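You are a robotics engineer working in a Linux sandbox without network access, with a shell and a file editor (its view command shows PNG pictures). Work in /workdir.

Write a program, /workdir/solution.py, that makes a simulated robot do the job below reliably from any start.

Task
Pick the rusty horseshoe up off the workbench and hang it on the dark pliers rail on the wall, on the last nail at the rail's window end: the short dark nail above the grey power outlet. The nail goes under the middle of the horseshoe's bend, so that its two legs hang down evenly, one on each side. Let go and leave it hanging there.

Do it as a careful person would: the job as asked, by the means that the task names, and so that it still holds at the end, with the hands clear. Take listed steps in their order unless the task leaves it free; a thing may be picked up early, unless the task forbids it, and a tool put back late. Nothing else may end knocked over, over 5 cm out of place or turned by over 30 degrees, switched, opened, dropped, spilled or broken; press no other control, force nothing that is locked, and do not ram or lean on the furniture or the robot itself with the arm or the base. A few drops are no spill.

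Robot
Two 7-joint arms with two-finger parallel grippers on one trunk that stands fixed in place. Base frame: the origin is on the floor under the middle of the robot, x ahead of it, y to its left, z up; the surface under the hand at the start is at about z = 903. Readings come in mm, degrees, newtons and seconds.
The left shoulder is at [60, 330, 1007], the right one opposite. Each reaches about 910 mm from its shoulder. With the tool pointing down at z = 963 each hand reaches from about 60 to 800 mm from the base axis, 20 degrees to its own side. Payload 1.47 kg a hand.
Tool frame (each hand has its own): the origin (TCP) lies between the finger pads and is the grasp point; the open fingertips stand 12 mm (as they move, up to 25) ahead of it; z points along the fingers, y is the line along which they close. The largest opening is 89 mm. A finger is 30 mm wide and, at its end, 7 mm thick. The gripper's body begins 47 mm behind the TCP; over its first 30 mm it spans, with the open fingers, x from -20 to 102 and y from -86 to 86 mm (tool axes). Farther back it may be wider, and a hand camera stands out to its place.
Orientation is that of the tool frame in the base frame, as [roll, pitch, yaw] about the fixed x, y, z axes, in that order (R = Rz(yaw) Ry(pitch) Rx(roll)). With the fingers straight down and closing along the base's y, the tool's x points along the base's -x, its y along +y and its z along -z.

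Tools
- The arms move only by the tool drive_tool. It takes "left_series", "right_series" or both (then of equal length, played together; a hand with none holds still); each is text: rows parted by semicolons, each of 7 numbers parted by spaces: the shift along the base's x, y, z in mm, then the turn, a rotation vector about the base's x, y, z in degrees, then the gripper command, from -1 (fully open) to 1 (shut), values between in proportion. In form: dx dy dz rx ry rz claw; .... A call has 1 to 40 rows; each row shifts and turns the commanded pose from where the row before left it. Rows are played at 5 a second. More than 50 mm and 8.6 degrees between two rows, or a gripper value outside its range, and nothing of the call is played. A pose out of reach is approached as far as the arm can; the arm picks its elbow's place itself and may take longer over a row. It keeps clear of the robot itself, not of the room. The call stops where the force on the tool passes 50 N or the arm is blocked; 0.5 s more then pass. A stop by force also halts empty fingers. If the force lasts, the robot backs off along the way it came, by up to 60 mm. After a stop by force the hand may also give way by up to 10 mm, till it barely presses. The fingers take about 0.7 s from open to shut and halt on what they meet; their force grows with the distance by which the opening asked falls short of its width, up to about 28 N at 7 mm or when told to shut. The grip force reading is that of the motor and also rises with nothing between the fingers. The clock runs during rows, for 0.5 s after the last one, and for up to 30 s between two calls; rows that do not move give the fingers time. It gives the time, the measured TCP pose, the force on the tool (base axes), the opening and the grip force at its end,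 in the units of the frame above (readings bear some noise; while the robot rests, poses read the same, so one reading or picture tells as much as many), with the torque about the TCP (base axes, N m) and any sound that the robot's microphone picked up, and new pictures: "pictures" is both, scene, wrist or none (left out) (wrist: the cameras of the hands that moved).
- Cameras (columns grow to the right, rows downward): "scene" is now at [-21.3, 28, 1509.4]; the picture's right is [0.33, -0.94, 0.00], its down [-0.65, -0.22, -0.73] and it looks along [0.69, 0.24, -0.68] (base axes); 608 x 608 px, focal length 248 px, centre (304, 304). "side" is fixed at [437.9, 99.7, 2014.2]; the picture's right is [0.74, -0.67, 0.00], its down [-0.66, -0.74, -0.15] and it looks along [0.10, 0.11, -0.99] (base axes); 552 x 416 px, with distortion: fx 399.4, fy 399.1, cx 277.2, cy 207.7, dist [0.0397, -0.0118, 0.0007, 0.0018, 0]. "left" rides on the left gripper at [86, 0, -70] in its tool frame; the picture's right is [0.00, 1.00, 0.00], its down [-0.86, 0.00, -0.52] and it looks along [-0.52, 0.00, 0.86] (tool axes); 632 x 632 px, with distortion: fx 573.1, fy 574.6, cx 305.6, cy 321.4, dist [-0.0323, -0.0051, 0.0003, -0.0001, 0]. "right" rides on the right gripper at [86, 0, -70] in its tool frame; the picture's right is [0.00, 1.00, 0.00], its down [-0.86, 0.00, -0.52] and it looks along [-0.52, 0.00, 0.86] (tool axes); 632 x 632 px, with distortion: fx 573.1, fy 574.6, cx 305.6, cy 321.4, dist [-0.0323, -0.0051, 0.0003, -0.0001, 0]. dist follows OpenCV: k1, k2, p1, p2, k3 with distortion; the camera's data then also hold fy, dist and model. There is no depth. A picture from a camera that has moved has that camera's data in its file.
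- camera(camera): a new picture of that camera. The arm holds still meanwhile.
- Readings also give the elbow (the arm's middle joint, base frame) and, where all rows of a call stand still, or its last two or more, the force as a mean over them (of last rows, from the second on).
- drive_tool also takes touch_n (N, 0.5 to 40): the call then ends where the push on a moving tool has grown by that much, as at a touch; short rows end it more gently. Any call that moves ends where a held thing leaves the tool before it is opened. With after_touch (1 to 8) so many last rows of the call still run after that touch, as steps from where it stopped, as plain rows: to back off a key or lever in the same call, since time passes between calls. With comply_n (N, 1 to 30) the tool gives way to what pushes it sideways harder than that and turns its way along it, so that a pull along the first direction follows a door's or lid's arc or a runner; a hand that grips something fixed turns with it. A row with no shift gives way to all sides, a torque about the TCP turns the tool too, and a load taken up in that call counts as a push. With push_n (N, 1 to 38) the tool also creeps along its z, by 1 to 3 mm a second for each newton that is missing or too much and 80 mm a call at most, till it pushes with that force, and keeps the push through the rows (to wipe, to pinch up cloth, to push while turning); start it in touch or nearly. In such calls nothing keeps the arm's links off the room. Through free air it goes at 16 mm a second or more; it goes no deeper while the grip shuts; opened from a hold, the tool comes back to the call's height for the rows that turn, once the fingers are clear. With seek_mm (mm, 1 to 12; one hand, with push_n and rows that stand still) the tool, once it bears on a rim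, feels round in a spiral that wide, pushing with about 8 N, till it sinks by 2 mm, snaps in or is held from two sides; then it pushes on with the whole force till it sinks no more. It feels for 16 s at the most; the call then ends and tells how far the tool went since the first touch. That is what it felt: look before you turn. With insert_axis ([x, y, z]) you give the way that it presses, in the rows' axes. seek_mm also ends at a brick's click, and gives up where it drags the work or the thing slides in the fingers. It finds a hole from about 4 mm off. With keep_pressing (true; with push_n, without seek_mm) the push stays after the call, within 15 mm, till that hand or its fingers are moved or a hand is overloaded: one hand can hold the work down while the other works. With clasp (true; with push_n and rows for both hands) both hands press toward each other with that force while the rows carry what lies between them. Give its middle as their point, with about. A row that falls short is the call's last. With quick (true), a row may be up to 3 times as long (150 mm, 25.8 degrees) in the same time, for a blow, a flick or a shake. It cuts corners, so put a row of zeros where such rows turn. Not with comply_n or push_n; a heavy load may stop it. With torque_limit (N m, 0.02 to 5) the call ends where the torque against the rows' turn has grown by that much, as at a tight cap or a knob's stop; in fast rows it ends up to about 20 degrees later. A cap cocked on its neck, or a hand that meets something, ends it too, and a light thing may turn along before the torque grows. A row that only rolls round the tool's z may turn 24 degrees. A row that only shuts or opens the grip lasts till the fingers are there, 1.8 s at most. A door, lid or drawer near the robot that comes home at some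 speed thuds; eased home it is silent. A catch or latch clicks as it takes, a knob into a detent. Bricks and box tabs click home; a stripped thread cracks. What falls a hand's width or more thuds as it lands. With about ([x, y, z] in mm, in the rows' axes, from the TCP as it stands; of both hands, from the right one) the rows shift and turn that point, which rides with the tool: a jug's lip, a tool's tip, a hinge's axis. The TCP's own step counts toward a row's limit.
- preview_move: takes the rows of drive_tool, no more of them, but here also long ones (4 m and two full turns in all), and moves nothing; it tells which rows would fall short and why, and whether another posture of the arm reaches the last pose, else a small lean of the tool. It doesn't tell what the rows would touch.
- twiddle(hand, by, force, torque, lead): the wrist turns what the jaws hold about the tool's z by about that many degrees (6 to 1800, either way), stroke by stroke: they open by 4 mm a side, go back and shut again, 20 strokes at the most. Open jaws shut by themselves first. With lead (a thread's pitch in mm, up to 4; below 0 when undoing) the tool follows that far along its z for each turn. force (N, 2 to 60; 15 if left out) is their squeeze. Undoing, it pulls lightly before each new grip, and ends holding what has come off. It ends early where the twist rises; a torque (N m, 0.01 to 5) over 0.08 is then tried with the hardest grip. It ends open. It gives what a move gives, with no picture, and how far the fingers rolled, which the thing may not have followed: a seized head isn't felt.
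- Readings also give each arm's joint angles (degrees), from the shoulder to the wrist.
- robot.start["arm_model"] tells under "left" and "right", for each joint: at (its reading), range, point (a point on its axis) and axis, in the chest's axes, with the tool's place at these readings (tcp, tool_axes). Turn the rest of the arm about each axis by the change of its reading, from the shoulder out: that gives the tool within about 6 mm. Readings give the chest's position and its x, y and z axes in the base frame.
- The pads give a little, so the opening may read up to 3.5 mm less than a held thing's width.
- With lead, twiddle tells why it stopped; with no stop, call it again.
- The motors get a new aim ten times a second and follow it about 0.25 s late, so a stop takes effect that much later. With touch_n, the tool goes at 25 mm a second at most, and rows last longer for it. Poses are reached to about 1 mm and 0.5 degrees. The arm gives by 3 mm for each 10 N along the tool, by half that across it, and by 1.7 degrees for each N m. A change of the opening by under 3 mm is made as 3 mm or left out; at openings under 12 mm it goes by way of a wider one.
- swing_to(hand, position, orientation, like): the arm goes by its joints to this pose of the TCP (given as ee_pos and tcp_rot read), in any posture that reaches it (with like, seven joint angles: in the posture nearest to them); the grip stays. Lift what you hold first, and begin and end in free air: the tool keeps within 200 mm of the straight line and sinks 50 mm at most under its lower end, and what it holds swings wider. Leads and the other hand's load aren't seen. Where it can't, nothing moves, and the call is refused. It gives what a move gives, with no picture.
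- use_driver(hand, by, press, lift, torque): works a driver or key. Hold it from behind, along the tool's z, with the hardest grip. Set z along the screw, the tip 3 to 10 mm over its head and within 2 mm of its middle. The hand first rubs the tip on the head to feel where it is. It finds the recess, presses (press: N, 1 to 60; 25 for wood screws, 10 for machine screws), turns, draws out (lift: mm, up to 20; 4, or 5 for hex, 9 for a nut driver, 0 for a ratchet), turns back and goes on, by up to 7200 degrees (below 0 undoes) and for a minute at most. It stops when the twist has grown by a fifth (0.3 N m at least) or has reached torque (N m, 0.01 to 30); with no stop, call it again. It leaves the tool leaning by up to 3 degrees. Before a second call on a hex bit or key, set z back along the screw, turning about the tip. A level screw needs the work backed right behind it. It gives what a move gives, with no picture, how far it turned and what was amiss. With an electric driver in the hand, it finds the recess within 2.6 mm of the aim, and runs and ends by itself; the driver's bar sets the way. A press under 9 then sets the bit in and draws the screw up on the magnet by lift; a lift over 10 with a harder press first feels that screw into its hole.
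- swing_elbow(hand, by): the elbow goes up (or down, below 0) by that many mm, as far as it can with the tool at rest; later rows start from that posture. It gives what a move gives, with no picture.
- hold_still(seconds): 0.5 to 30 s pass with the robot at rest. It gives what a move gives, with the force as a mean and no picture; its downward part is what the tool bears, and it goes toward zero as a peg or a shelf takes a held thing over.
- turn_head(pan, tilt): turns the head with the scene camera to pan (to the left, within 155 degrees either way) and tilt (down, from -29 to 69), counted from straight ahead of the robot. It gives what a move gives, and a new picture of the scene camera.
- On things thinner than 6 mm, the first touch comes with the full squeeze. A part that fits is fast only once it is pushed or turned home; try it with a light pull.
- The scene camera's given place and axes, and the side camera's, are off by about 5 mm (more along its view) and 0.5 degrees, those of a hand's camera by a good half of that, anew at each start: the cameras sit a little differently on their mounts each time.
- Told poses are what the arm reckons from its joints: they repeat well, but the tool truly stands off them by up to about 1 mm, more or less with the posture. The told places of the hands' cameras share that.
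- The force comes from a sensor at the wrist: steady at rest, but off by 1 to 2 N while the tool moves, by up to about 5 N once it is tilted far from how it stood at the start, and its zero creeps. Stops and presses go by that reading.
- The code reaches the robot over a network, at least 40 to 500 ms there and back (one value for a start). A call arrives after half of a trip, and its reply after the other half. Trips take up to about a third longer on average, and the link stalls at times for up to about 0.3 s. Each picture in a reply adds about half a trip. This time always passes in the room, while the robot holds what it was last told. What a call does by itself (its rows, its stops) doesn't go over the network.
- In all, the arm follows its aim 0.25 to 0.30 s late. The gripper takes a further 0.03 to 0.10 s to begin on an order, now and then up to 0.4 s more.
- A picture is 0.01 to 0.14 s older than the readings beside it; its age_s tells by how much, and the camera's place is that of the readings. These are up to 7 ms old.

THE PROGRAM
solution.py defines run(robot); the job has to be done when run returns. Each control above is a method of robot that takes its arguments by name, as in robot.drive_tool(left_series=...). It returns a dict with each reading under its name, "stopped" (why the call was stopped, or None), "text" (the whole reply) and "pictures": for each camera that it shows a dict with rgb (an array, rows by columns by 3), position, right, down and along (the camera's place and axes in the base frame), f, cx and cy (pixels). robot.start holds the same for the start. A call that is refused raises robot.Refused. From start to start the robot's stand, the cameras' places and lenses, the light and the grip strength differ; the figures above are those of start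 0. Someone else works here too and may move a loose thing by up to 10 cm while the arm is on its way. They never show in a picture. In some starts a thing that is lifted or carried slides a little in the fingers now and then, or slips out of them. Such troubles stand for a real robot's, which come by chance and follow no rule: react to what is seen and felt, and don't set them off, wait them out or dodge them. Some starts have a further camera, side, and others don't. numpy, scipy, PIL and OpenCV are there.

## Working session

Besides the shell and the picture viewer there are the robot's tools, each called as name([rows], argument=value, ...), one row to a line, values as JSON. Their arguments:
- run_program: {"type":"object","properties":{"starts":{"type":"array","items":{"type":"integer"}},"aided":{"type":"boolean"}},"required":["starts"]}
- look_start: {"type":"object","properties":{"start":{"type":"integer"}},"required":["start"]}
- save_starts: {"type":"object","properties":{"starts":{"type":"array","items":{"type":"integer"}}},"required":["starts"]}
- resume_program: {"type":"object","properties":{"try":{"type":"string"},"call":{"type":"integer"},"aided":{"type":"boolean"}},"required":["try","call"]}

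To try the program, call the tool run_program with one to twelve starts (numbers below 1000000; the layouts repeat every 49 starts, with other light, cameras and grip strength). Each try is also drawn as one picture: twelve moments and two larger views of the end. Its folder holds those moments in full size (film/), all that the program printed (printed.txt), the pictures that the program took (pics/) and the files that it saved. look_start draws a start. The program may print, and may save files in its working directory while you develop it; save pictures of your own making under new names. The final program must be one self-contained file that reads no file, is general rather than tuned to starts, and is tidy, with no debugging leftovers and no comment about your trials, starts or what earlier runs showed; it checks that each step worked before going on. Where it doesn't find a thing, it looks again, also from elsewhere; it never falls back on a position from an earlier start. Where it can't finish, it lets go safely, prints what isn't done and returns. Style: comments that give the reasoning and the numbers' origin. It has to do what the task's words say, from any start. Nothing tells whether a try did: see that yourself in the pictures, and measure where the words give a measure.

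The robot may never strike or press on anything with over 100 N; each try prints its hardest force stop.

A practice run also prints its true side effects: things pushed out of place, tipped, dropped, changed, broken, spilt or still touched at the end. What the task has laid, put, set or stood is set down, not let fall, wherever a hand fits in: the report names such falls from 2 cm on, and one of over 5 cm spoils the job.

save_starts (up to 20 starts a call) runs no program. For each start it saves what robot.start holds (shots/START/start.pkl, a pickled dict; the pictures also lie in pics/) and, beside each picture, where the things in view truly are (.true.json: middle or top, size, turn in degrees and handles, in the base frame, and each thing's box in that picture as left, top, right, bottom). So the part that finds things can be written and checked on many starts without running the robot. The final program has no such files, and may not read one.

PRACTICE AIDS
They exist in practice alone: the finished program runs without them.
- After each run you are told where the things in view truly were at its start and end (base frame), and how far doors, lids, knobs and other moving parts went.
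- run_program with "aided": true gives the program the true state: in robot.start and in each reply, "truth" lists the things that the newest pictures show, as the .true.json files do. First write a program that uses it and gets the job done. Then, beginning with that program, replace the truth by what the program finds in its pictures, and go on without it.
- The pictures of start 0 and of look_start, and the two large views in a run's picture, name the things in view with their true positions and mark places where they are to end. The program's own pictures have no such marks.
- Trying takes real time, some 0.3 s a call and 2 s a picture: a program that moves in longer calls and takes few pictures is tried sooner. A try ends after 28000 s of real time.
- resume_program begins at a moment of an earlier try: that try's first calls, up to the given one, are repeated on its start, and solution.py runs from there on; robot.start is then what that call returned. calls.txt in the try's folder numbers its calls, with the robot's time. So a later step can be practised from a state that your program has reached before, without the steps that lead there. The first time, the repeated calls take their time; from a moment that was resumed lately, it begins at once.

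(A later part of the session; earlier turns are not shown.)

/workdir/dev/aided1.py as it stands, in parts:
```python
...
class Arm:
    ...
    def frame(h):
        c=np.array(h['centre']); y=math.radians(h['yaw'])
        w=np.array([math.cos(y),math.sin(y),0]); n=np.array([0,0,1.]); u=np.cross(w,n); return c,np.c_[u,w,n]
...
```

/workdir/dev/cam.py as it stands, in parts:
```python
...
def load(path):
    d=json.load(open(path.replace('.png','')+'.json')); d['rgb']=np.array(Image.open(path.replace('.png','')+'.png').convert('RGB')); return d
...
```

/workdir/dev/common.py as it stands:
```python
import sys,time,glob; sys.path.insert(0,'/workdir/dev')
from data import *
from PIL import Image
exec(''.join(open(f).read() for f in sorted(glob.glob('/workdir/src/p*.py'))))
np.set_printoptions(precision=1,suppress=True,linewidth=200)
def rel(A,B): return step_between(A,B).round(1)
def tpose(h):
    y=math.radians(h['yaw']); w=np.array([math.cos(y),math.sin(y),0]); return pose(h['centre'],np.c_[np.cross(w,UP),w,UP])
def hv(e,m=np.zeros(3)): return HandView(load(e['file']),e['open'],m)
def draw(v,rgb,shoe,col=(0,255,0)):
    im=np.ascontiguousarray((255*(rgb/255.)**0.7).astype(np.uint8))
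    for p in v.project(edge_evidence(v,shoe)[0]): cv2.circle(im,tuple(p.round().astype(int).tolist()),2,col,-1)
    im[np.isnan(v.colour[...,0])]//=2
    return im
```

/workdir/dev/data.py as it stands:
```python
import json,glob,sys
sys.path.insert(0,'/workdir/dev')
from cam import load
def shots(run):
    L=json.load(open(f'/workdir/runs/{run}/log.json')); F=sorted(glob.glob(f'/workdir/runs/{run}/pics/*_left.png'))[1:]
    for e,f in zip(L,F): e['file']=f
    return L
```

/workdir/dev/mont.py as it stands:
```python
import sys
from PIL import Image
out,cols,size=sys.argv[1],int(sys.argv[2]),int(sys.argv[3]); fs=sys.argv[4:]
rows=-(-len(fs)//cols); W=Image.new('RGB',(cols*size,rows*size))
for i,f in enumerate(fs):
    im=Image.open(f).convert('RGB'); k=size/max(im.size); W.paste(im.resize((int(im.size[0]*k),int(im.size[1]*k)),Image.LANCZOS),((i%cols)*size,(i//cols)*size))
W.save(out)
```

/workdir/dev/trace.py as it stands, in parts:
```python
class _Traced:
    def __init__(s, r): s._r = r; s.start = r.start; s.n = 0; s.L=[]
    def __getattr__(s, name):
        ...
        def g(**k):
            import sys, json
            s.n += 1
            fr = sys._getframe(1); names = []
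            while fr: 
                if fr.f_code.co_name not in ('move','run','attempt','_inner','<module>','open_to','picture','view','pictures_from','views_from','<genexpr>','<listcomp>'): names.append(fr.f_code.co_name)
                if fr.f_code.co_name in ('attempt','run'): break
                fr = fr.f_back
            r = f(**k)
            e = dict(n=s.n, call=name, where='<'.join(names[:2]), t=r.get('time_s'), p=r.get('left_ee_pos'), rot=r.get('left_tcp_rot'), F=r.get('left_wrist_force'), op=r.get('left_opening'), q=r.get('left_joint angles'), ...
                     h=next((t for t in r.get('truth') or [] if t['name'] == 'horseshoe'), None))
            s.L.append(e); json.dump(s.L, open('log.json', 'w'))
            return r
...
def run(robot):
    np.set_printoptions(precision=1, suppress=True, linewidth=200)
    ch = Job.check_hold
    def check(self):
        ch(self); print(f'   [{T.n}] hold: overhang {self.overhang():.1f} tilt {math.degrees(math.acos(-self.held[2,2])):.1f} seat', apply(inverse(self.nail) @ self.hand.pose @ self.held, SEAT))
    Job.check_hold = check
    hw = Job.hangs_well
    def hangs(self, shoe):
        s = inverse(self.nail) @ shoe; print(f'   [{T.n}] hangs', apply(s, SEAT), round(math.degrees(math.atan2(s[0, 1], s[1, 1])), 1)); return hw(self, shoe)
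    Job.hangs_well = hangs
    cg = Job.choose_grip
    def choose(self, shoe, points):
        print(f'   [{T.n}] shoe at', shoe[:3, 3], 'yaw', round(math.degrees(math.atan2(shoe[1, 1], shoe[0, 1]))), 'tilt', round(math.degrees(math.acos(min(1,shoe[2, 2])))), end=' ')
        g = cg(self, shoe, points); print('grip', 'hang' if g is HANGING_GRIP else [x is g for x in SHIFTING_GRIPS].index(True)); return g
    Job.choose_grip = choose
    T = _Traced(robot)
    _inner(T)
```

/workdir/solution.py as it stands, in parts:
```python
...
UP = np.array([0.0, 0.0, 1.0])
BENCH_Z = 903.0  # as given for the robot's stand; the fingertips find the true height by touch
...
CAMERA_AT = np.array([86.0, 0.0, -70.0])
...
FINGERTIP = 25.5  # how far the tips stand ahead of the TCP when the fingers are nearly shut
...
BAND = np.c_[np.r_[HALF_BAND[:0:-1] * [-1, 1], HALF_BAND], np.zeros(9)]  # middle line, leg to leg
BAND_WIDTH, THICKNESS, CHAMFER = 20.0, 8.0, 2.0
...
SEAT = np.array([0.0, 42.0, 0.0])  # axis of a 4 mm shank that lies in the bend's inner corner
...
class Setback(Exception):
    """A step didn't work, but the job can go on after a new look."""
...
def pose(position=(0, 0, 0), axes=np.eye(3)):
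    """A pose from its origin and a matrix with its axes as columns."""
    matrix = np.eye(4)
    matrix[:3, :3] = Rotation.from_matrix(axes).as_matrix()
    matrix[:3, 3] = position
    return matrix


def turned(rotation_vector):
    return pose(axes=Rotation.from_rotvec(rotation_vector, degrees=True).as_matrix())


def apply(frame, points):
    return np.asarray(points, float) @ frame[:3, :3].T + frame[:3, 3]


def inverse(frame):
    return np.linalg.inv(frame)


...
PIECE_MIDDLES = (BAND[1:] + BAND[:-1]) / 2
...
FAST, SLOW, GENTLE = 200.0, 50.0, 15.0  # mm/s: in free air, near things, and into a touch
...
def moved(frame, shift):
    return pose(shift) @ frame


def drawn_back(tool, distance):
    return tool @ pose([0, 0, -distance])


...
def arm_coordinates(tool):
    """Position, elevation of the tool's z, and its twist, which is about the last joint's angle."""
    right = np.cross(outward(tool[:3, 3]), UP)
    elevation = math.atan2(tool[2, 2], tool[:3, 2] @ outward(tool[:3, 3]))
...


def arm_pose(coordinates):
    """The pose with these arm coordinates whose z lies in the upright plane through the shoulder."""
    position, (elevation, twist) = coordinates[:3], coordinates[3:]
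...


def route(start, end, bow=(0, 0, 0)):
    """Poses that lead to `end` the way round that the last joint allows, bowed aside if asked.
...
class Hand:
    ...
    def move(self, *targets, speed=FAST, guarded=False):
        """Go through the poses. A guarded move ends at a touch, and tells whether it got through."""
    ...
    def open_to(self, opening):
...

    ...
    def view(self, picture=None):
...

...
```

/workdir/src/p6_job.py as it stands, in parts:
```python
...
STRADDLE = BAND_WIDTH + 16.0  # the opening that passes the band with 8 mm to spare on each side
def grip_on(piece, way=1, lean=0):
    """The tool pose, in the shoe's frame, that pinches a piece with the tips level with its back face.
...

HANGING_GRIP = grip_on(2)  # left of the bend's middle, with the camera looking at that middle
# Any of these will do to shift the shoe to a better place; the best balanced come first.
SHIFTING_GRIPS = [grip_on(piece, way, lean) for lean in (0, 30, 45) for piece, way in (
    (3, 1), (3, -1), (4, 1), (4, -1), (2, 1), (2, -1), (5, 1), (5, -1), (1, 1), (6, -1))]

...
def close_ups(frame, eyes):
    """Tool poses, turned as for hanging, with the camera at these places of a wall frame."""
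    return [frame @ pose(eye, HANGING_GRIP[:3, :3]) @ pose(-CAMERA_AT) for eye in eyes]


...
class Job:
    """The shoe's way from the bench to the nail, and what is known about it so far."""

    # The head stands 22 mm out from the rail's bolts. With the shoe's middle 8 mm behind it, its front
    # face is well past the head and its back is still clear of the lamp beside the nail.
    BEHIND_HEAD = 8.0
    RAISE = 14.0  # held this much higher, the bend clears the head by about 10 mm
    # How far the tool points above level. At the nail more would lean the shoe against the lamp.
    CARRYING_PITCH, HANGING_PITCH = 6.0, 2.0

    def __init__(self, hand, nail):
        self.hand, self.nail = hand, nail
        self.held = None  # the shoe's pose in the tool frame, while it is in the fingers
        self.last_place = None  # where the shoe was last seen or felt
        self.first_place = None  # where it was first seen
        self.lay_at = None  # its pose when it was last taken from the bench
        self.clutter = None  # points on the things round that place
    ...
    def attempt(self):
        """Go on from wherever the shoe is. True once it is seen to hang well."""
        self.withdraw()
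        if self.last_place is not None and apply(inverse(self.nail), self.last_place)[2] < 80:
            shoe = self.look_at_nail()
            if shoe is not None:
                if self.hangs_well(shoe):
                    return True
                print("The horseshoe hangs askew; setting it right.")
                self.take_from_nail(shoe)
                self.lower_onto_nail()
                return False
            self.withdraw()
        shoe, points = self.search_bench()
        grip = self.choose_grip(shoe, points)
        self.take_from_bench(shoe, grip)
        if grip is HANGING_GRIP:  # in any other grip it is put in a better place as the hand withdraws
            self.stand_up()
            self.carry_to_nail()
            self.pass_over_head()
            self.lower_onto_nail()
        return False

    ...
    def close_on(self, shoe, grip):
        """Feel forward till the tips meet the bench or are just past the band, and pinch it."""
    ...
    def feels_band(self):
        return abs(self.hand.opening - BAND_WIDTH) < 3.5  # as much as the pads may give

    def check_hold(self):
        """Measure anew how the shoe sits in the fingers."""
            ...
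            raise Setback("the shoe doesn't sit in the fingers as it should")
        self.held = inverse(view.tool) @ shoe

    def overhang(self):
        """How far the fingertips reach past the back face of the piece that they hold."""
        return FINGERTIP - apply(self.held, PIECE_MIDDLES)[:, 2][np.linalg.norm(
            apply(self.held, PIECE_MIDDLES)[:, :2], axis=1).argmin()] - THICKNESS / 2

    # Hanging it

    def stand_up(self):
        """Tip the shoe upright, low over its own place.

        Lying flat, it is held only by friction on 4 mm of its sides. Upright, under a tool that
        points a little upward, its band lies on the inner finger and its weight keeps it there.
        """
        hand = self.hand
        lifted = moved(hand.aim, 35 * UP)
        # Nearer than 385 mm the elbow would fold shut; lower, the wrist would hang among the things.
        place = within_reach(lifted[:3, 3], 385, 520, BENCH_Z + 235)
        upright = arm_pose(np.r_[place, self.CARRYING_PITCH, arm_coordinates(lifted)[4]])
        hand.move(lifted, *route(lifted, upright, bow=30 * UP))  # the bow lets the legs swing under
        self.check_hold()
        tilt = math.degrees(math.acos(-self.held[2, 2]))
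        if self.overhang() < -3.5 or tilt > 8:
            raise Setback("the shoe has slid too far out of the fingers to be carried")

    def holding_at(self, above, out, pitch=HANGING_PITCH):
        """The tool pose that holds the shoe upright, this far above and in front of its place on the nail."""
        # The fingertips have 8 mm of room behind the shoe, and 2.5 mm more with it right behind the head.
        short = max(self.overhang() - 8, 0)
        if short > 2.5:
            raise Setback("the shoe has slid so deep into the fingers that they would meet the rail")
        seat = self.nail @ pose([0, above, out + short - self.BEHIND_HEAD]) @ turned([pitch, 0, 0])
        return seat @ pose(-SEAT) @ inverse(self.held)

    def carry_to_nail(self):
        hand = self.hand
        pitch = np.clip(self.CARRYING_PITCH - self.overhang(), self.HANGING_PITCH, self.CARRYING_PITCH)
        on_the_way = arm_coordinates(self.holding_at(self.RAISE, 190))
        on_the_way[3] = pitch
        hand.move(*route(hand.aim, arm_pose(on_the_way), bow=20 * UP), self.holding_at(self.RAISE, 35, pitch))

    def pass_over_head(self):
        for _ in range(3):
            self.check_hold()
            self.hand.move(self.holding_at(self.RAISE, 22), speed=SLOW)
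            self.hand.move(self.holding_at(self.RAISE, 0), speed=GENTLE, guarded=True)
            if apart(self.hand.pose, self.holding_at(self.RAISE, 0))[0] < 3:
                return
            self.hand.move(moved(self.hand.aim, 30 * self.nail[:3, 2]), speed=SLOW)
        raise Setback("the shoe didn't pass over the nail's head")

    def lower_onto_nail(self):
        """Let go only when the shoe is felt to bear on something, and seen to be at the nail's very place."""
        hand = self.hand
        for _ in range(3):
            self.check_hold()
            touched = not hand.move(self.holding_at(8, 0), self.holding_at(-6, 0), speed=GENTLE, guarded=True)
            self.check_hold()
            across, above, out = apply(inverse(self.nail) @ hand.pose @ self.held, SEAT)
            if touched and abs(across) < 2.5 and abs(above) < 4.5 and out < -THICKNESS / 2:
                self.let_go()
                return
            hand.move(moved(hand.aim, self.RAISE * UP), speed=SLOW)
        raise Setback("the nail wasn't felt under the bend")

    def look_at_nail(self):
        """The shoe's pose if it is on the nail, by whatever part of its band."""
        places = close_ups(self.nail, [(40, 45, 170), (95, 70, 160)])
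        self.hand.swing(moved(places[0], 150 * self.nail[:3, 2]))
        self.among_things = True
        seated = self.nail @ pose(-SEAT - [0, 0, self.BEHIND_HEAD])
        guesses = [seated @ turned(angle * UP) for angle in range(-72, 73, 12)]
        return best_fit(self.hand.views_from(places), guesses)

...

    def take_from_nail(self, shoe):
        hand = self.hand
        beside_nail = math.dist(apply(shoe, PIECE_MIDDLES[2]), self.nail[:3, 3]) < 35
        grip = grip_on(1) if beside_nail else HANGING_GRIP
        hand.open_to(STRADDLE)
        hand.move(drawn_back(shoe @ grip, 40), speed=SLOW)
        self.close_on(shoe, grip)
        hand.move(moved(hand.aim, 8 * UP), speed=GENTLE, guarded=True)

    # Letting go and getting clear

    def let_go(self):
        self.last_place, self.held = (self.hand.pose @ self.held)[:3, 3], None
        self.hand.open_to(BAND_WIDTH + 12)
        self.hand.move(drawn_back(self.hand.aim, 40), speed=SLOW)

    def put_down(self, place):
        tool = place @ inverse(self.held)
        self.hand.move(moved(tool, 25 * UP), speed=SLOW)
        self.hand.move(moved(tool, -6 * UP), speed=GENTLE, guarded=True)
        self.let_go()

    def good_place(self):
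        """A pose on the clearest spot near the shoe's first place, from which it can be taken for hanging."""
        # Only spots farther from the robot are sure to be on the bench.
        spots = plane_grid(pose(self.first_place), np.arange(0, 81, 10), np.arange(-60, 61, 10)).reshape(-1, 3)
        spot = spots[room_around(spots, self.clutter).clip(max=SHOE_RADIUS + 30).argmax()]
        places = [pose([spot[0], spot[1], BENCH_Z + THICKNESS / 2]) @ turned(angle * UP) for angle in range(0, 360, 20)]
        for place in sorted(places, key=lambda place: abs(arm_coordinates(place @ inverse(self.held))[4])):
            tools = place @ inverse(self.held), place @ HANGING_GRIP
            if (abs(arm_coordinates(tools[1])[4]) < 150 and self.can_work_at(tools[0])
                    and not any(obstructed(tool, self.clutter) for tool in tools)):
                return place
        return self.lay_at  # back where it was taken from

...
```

```bash
cd /workdir; sed -i 's/def __init__(s, r): s._r = r; s.start = r.start;/def __init__(s, r): s._r = r; s.Refused = r.Refused; s.start = r.start;/' dev/trace.py
cat > dev/log.py <<'E'
import json,sys,numpy as np
from scipy.spatial.transform import Rotation as R
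np.set_printoptions(precision=1,suppress=True,linewidth=220)
L=json.load(open(f'/workdir/runs/{sys.argv[1]}/log.json')); a=int(sys.argv[2]) if len(sys.argv)>2 else 0; b=int(sys.argv[3]) if len(sys.argv)>3 else 9999
for e in L:
    if not a<=e['n']<=b or e['call']=='preview_move': continue
    if e['p'] is not None: p=np.array(e['p']); M=R.from_euler('xyz',e['rot'],degrees=True).as_matrix()
    if e['call']=='camera':
        h=e['h']
        if h: print(e['n'],'   see',np.array(h['centre']),'in tool',(np.array(h['centre'])-p)@M,'tilt',h.get('tilt'),'yaw',h.get('yaw'))
    else: print(e['n'],e['where'],e['t'],p,'el %.1f'%np.degrees(np.arcsin(M[2,2])),'F',e['F'],'op',e['op'],(e['stopped'] or '')[:60])
E
for s in 0 2 5 7; do echo == $s; python3 dev/log.py 016_start$s $([ $s = 5 ] && echo 48 || echo 30); done
```

```text
== 0
30 close_on<take_from_bench 48.5 [411.5 172.8 928.9] el -89.2 F [-0.2, 0.7, 1.8] op 20.4 
31    see [365. 198. 907.] in tool [ 1.6 53.1 21.4] tilt 0 yaw -90.0
32 stand_up 52.6 [ 411.4  173.4 1137.6] el 5.9 F [2.2, 0.3, -2.5] op 20.0 
33    see [ 437.  166. 1087.] in tool [ 1.7 53.1 21.1] tilt 95 yaw -117.0
34 carry_to_nail 57.8 [ 825.2  295.6 1208.8] el 6.8 F [2.9, -0.5, -2.1] op 20.0 
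35    see [ 848.  250. 1187.] in tool [ 2.2 52.1 19. ] tilt 97 yaw -173.0
36 pass_over_head 60.2 [ 839.7  296.4 1211.1] el 1.8 F [2.7, 0.2, -2.0] op 20.0 
37 pass_over_head 63.1 [ 861.9  296.2 1210.6] el 1.7 F [2.6, -0.1, -2.4] op 17.6 
38    see [ 838.  253. 1179.] in tool [ -5.2  52.4 -25.7] tilt 93 yaw -170.0
39 lower_onto_nail 72.1 [ 859.2  293.1 1197. ] el -15.4 F [2.1, -0.3, -2.4] op 17.2 
40    see [ 833.  246. 1174.] in tool [ -4.8  52.5 -25.6] tilt 76 yaw 4.0
41 lower_onto_nail 75.0 [ 859.5  293.3 1210.1] el -15.4 F [1.9, -0.3, -2.5] op 17.2 
42    see [ 833.  246. 1187.] in tool [ -4.9  52.7 -25.9] tilt 76 yaw 4.0
43 lower_onto_nail 80.8 [ 854.1  291.8 1200.3] el -23.5 F [2.1, -0.5, -2.2] op 17.2 
44    see [ 827.  243. 1182.] in tool [ -5.2  52.4 -26. ] tilt 68 yaw 9.0
45 lower_onto_nail 83.0 [ 854.3  291.3 1215.1] el -23.6 F [2.0, -0.5, -2.8] op 17.2 
46    see [ 828.  243. 1196.] in tool [ -5.7  52.4 -24.8] tilt 68 yaw 9.0
47 lower_onto_nail 87.3 [ 863.2  291.7 1195.2] el -20.3 F [2.2, -0.3, -2.5] op 17.2 
48    see [ 839.  244. 1173.] in tool [ -5.2  51.9 -25.1] tilt 71 yaw 2.0
49 lower_onto_nail 89.3 [ 863.1  291.2 1209.3] el -20.3 F [2.4, -0.6, -2.7] op 17.2 
== 2
30 close_on<take_from_bench 53.0 [412.1 124.1 928.1] el -89.9 F [-1.1, 0.9, 5.8] op 19.9 
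31    see [366. 149. 907.] in tool [ 1.8 52.4 21.1] tilt 0 yaw -91.0
32 stand_up 57.5 [ 412.   124.1 1137.5] el 5.8 F [0.4, -1.7, -3.0] op 19.9 
33    see [ 434.  109. 1087.] in tool [ 2.2 52.9 21.4] tilt 96 yaw -124.0
34 carry_to_nail 62.0 [ 827.3  246.8 1206. ] el 4.3 F [-2.2, -1.9, -2.7] op 16.1 
== 5
48 close_on<take_from_bench 75.2 [412.5 122.8 928.2] el -89.4 F [1.3, -0.2, 1.7] op 20.3 
49    see [366. 148. 907.] in tool [ 1.6 52.8 21.4] tilt 0 yaw -90.0
50 stand_up 79.2 [ 412.2  123.2 1137.2] el 5.9 F [0.1, 1.9, -5.9] op 20.3 
51    see [ 434.  107. 1087.] in tool [ 2.2 52.7 21.7] tilt 96 yaw -125.0
52 carry_to_nail 83.2 [ 827.1  246.8 1207.9] el 3.1 F [-0.3, 1.9, -2.3] op 19.1 
53    see [ 802.  203. 1175.] in tool [ -5.3  53.6 -27.1] tilt 94 yaw -170.0
54 pass_over_head 87.4 [ 842.2  242.6 1213.6] el -16.9 F [0.0, 2.0, -3.6] op 17.2 
55 pass_over_head 90.1 [ 864.9  243.4 1213.6] el -17.0 F [-0.2, 2.0, -3.5] op 17.2 
56    see [ 840.  193. 1190.] in tool [ -5.   54.  -27.9] tilt 74 yaw 2.0
57 lower_onto_nail 96.0 [ 868.3  244.3 1190.7] el -9.1 F [-0.1, 2.1, -3.8] op 17.2 
58    see [ 842.  197. 1164.] in tool [ -4.6  53.2 -28.1] tilt 82 yaw -7.0
59 lower_onto_nail 98.0 [ 867.7  244.7 1205.5] el -9.1 F [-0.2, 1.8, -3.9] op 17.2 
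60    see [ 842.  197. 1178.] in tool [ -5.   54.  -27.5] tilt 82 yaw -6.0
61 lower_onto_nail 104.9 [ 866.2  244.4 1192.9] el -21.2 F [0.0, 1.8, -3.4] op 17.2 
62    see [ 838.  195. 1173.] in tool [ -5.   53.1 -28.1] tilt 70 yaw 4.0
63 lower_onto_nail 106.8 [ 866.   244.6 1207.5] el -21.2 F [-0.1, 2.0, -3.6] op 17.2 
64    see [ 838.  195. 1187.] in tool [ -5.3  53.5 -27.8] tilt 70 yaw 4.0
65 lower_onto_nail 111.3 [ 867.   245.6 1196.1] el -26.0 F [0.0, 1.6, -3.5] op 17.2 
66    see [ 835.  197. 1181.] in tool [ -4.5  53.  -28. ] tilt 65 yaw 6.0
67 lower_onto_nail 113.2 [ 867.   245.1 1210.8] el -25.9 F [0.2, 1.4, -3.7] op 17.2 
== 7
30 close_on<take_from_bench 51.7 [411.7  73.3 927.9] el -89.4 F [-1.6, 1.3, 5.4] op 20.4 
31    see [365.  98. 907.] in tool [ 2.2 52.9 20.6] tilt 0 yaw -90.0
32 stand_up 55.9 [ 411.8   73.5 1138.1] el 5.7 F [0.3, 0.3, -1.7] op 20.4 
33    see [ 429.   51. 1088.] in tool [ 2.3 53.1 22.1] tilt 96 yaw -131.0
34 carry_to_nail 60.1 [ 826.1  195.6 1207.6] el 4.1 F [-0.1, 0.3, -1.8] op 20.4 
35    see [ 849.  148. 1184.] in tool [ 1.8 53.6 21.7] tilt 95 yaw -179.0
36 pass_over_head 62.4 [ 838.3  195.8 1208.5] el 1.5 F [-0.3, 0.1, -2.3] op 20.4 
37 pass_over_head 65.2 [ 860.5  195.6 1208.2] el 1.4 F [-0.3, -0.1, -2.2] op 20.4 
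38    see [ 882.  149. 1184.] in tool [ 1.9 52.6 21.3] tilt 92 yaw -172.0
```

```bash
cd /workdir; ls runs/016_start5/pics | tail -30 | grep png | tr '\n' ' '; python3 dev/mont.py dev/m.png 3 420 runs/016_start5/pics/051_left.png runs/016_start5/pics/053_left.png runs/016_start5/pics/056_left.png runs/016_start0/pics/035_left.png runs/016_start0/pics/038_left.png runs/016_start7/pics/038_left.png
```

```text
042_left.png 044_left.png 046_left.png 049_left.png 053_left.png 056_left.png 060_left.png 063_left.png 065_left.png 069_left.png 072_left.png 074_left.png 077_left.png 079_left.png 082_left.png Traceback (most recent call last):
  File "/workdir/dev/mont.py", line 6, in <module>
    im=Image.open(f).convert('RGB'); k=size/max(im.size); W.paste(im.resize((int(im.size[0]*k),int(im.size[1]*k)),Image.LANCZOS),((i%cols)*size,(i//cols)*size))
       ~~~~~~~~~~^^^
    fp = builtins.open(filename, "rb")
FileNotFoundError: [Errno 2] No such file or directory: 'runs/016_start5/pics/051_left.png'
```

View /workdir/dev/m.png

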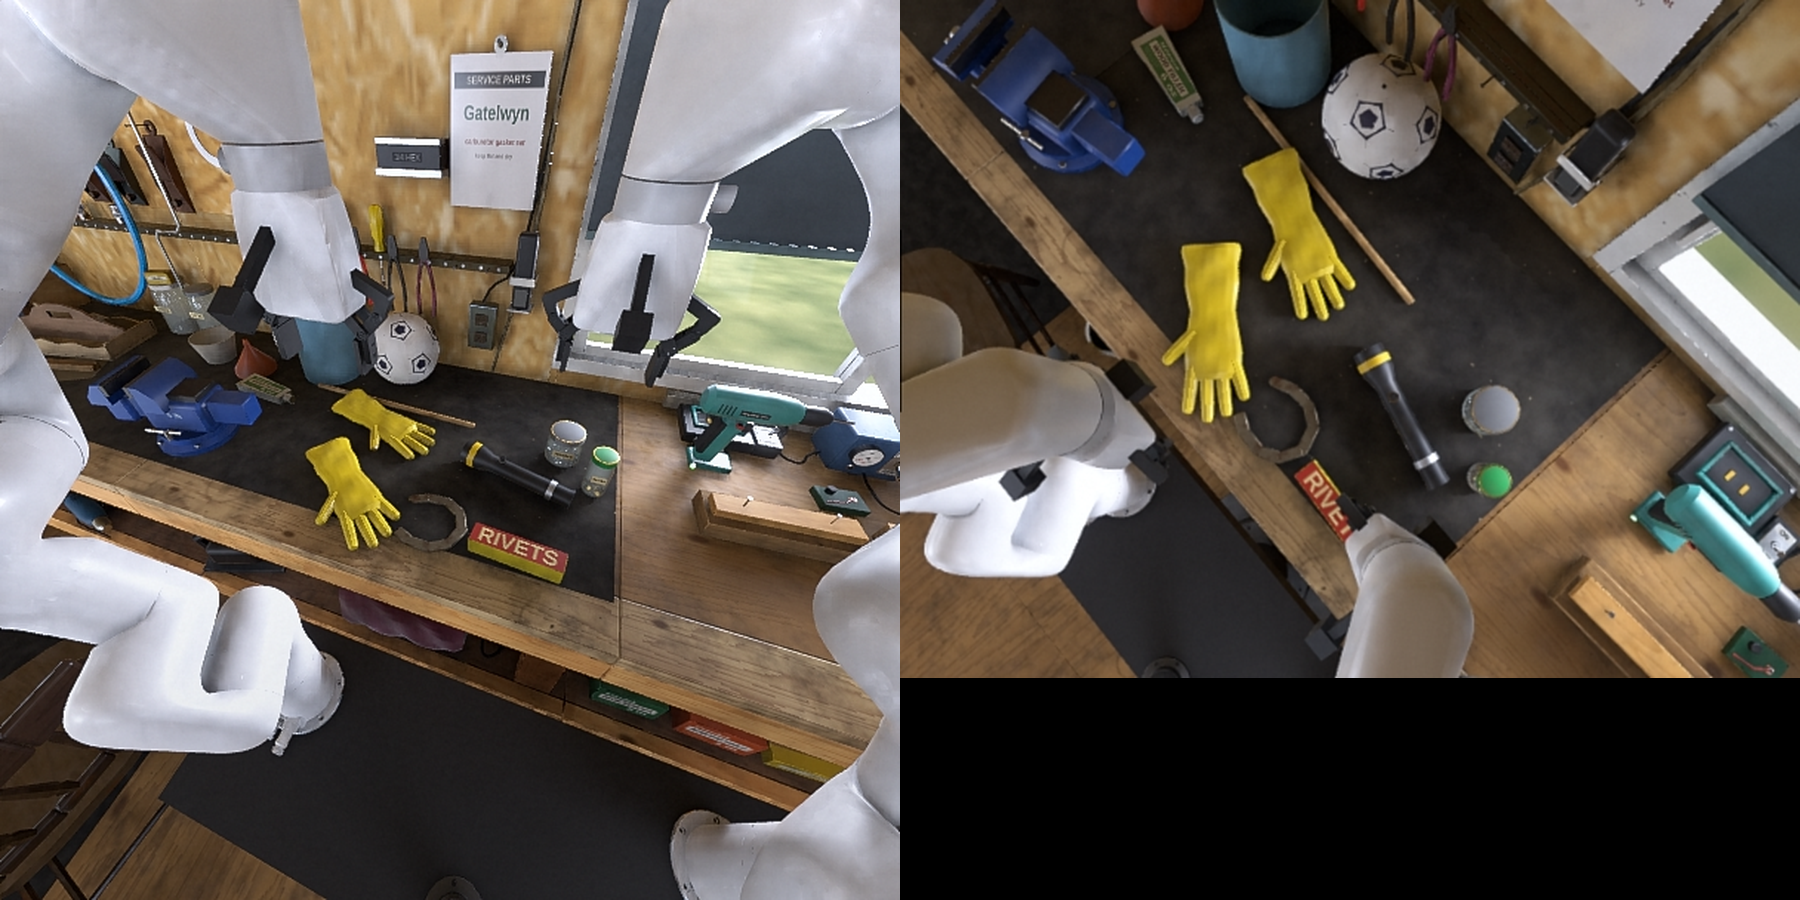

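```bash
cd /workdir; P5=($(ls runs/016_start5/pics/*_left.png | tail -8)); P0=($(ls runs/016_start0/pics/*_left.png | tail -8)); P7=($(ls runs/016_start7/pics/*_left.png | tail -2)); python3 dev/mont.py dev/m.png 3 480 ${P5[0]} ${P5[1]} ${P5[2]} ${P0[1]} ${P0[2]} ${P7[1]}; ls runs/016_start5/film
```

```text
00_0s.png
01_13s.png
02_19s.png
03_33s.png
04_43s.png
05_54s.png
06_60s.png
07_74s.png
08_79s.png
09_96s.png
10_105s.png
11_113s.png
```

View /workdir/dev/m.png

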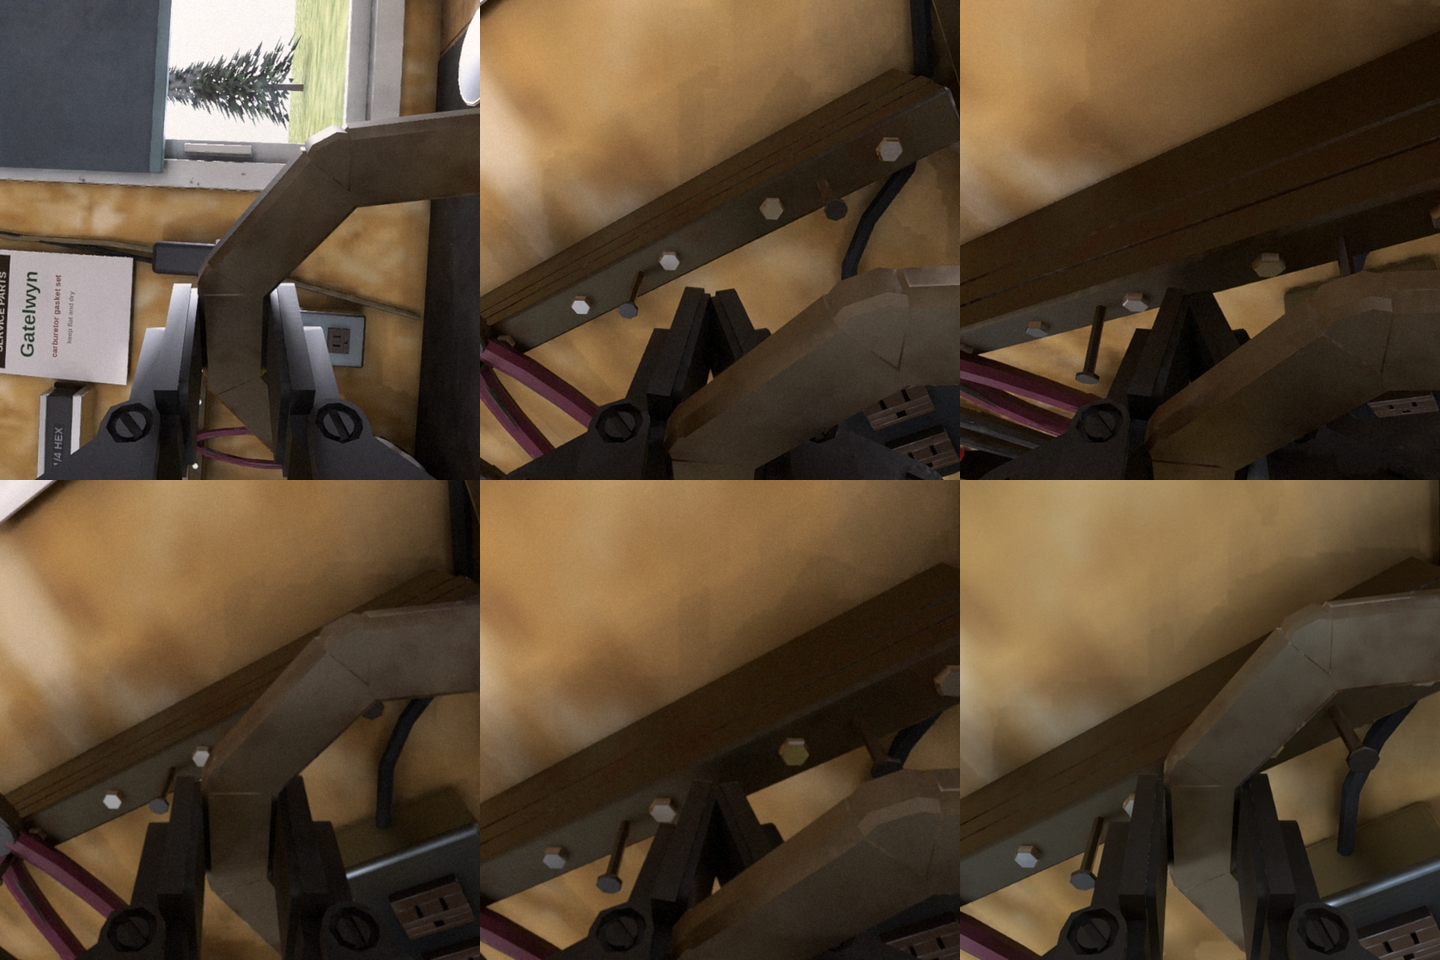

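```bash
cd /workdir; python3 - <<'E'
p='src/p6_job.py'; s=open(p).read()
s=s.replace('''HANGING_GRIP = grip_on(2)  # left of the bend's middle, with the camera looking at that middle
''','''# The upright piece on the left. Fingers there pass under the rail, however deep the shoe sits in them.
HANGING_PIECE = 1
HANGING_GRIP = grip_on(HANGING_PIECE)
''')
s=s.replace('''(3, 1), (3, -1), (4, 1), (4, -1), (2, 1), (2, -1), (5, 1), (5, -1), (1, 1), (6, -1))]''','''(3, 1), (3, -1), (4, 1), (4, -1), (2, 1), (2, -1), (5, 1), (5, -1), (1, 1), (6, -1))]''')
s=s.replace('''    """Tool poses, turned as for hanging, with the camera at these places of a wall frame."""
    return [frame @ pose(eye, HANGING_GRIP[:3, :3]) @ pose(-CAMERA_AT) for eye in eyes]''','''    """Level tool poses with the camera at these places of a wall frame, looking down and to the left."""
    return [frame @ pose(eye, grip_on(2)[:3, :3]) @ pose(-CAMERA_AT) for eye in eyes]''')
s=s.replace('''                self.take_from_nail(shoe)
                self.lower_onto_nail()''','''                self.take_from_nail(shoe)
                self.hang()''')
s=s.replace('''            self.pass_over_head()
            self.lower_onto_nail()''','''            self.hang()''')
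s=s.replace("RAISE = 14.0  # held this much higher, the bend clears the head by about 10 mm","RAISE = 10.0  # held this much higher, the bend clears the head, and the fingers the rail, by 7 mm")
s=s.replace("CARRYING_PITCH, HANGING_PITCH = 6.0, 2.0","CARRYING_PITCH, HANGING_PITCH = 7.0, 3.0")
s=s.replace("return abs(self.hand.opening - BAND_WIDTH) < 3.5  # as much as the pads may give","return -6 < self.hand.opening - BAND_WIDTH < 3  # it reads less with the band between the knuckles")
a=s.index("    def overhang(self"); b=s.index("    # Hanging it")
s=s[:a]+'''    def depth(self):
        """How much deeper than in a fresh pinch the shoe sits in the hanging grip."""
        return FINGERTIP - THICKNESS / 2 - apply(self.held, PIECE_MIDDLES[HANGING_PIECE])[2]

'''+s[b:]
s=s.replace("self.overhang() < -3.5","self.depth() < -3.5")
a=s.index("    def holding_at(self"); b=s.index("    def look_at_nail(self")
s=s[:a]+'''    def holding_at(self, above, out, pitch=HANGING_PITCH):
        """The tool pose that holds the shoe this far above and in front of its place on the nail.

        The shoe is upright, or leans as much as it takes for the tool to point up by `pitch`. Its
        right side is turned 2 degrees off the wall, which gives the lamp back what the lean takes.
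        """
        seat = self.nail @ pose([0, above, out - self.BEHIND_HEAD]) @ turned([0, -2, 0])
        tool = pose(-SEAT) @ inverse(self.held)
        lean = max(pitch - math.degrees(math.asin(tool[1, 2])), 0)
        return seat @ turned([lean, 0, 0]) @ tool

    def off_nail(self):
        """How far the held shoe is to the right of, above and in front of its place on the nail."""
        return apply(inverse(self.nail) @ self.hand.pose @ self.held, SEAT) + [0, 0, self.BEHIND_HEAD]

    def carry_to_nail(self):
        hand = self.hand
        on_the_way = arm_coordinates(self.holding_at(self.RAISE, 190, self.CARRYING_PITCH))
        hand.move(*route(hand.aim, arm_pose(on_the_way), bow=20 * UP),
                  self.holding_at(self.RAISE, 35 + self.depth(), self.CARRYING_PITCH))

    def hang(self):
        """Pass the bend over the nail's head and lower it.

        Let go only when the shoe is felt to bear on something, and seen to be at the nail's very place.
        """
        hand = self.hand
        self.check_hold()
        for _ in range(4):
            way_in = [self.holding_at(self.RAISE, out) for out in (np.clip(self.off_nail()[2], 0, 20), 0)]
            touched = not hand.move(*way_in, self.holding_at(-6, 0), speed=GENTLE, guarded=True)
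            self.check_hold()
            across, above, out = self.off_nail()
            if touched and abs(across) < 2.5 and abs(above) < 4.5 and out < 3:
                self.let_go(-6 * UP)  # the band rested on the inner finger, which now sinks away from it
                return
            hand.move(self.holding_at(self.RAISE, max(out, 0) + 3), speed=GENTLE)
        hand.move(self.holding_at(self.RAISE, 35 + self.depth()), speed=GENTLE, guarded=True)
        raise Setback("the nail wasn't felt under the bend")

'''+s[b:]
a=s.index("    def take_from_nail(self"); b=s.index("    def good_place(self")
s=s[:a]+'''    def take_from_nail(self, shoe):
        self.hand.open_to(STRADDLE)
        self.hand.move(drawn_back(shoe @ HANGING_GRIP, 40), speed=SLOW)
        self.close_on(shoe, HANGING_GRIP)

    # Letting go and getting clear

    def let_go(self, aside=(0, 0, 0)):
        hand = self.hand
        self.last_place, self.held = (hand.pose @ self.held)[:3, 3], None
        hand.open_to(BAND_WIDTH + 14)
        free = moved(hand.aim, aside)
        hand.move(free, drawn_back(free, 75), speed=SLOW)  # the fingers may reach 50 mm through the shoe

    def put_down(self, place):
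        tool = place @ inverse(self.held)
        tool = moved(tool, max(BENCH_Z - apply(tool, [0, 0, FINGERTIP])[2], 0) * UP)  # the tips may touch first
        self.hand.move(moved(tool, 25 * UP), speed=SLOW)
        self.hand.move(moved(tool, -6 * UP), speed=GENTLE, guarded=True)
        self.let_go()

'''+s[b:]
open(p,'w').write(s)
t=open('dev/trace.py').read().replace("overhang {self.overhang():.1f}","depth {self.depth():.1f}").replace("seat', apply(inverse(self.nail) @ self.hand.pose @ self.held, SEAT))","off', self.off_nail())")
t=t.replace("            s.L.append(e);","            if name=='camera': s.last=r; e['cam']=r['pictures'][k['camera']]['position']\n            s.L.append(e);")
t=t.replace("    ch = Job.check_hold\n","    ch = Job.check_hold\n    if 'TRUE_HOLD' in globals():\n        def ch(self):\n            if not self.feels_band(): raise Setback('slipped out')\n            v = self.hand.view(); h = T.L[-1]['h']\n            if h is None: raise Setback('not in view')\n            self.held = pose(apply(inverse(v.tool), h['centre']) + [0, -0.6, 0], inverse(HANGING_GRIP)[:3, :3])\n")
open('dev/trace.py','w').write(t)
E
(cat src/p*.py; echo "TRUE_HOLD=1"; cat dev/trace.py) > solution.py; python3 - <<'E'
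import sys; sys.path.insert(0,'/workdir/dev')
from common import *
nail=pose([872.3,250,1214.5],np.array([[0,-1,0],[0,0,1],[-1,0,0.]]).T)
j=Job(None,nail); j.held=inverse(HANGING_GRIP); print(j.depth(), arm_coordinates(j.holding_at(10,0)), j.holding_at(10,0)[:3,2]*100, apply(j.holding_at(10,0)@j.held,BAND))
E
```

```text
3.552713678800501e-15 [ 863.6  305.4 1169.3    3.     2.5] [99.8 -3.5  5.2] [[ 887.   291.  1123.1]
 [ 886.1  303.7 1150.6]
 [ 884.   305.5 1190.3]
 [ 881.8  287.5 1221.5]
 [ 879.6  250.  1237.5]
 [ 879.1  212.5 1221.5]
 [ 880.1  194.4 1190.3]
 [ 882.3  196.  1150.6]
 [ 884.2  208.6 1123.1]]
```

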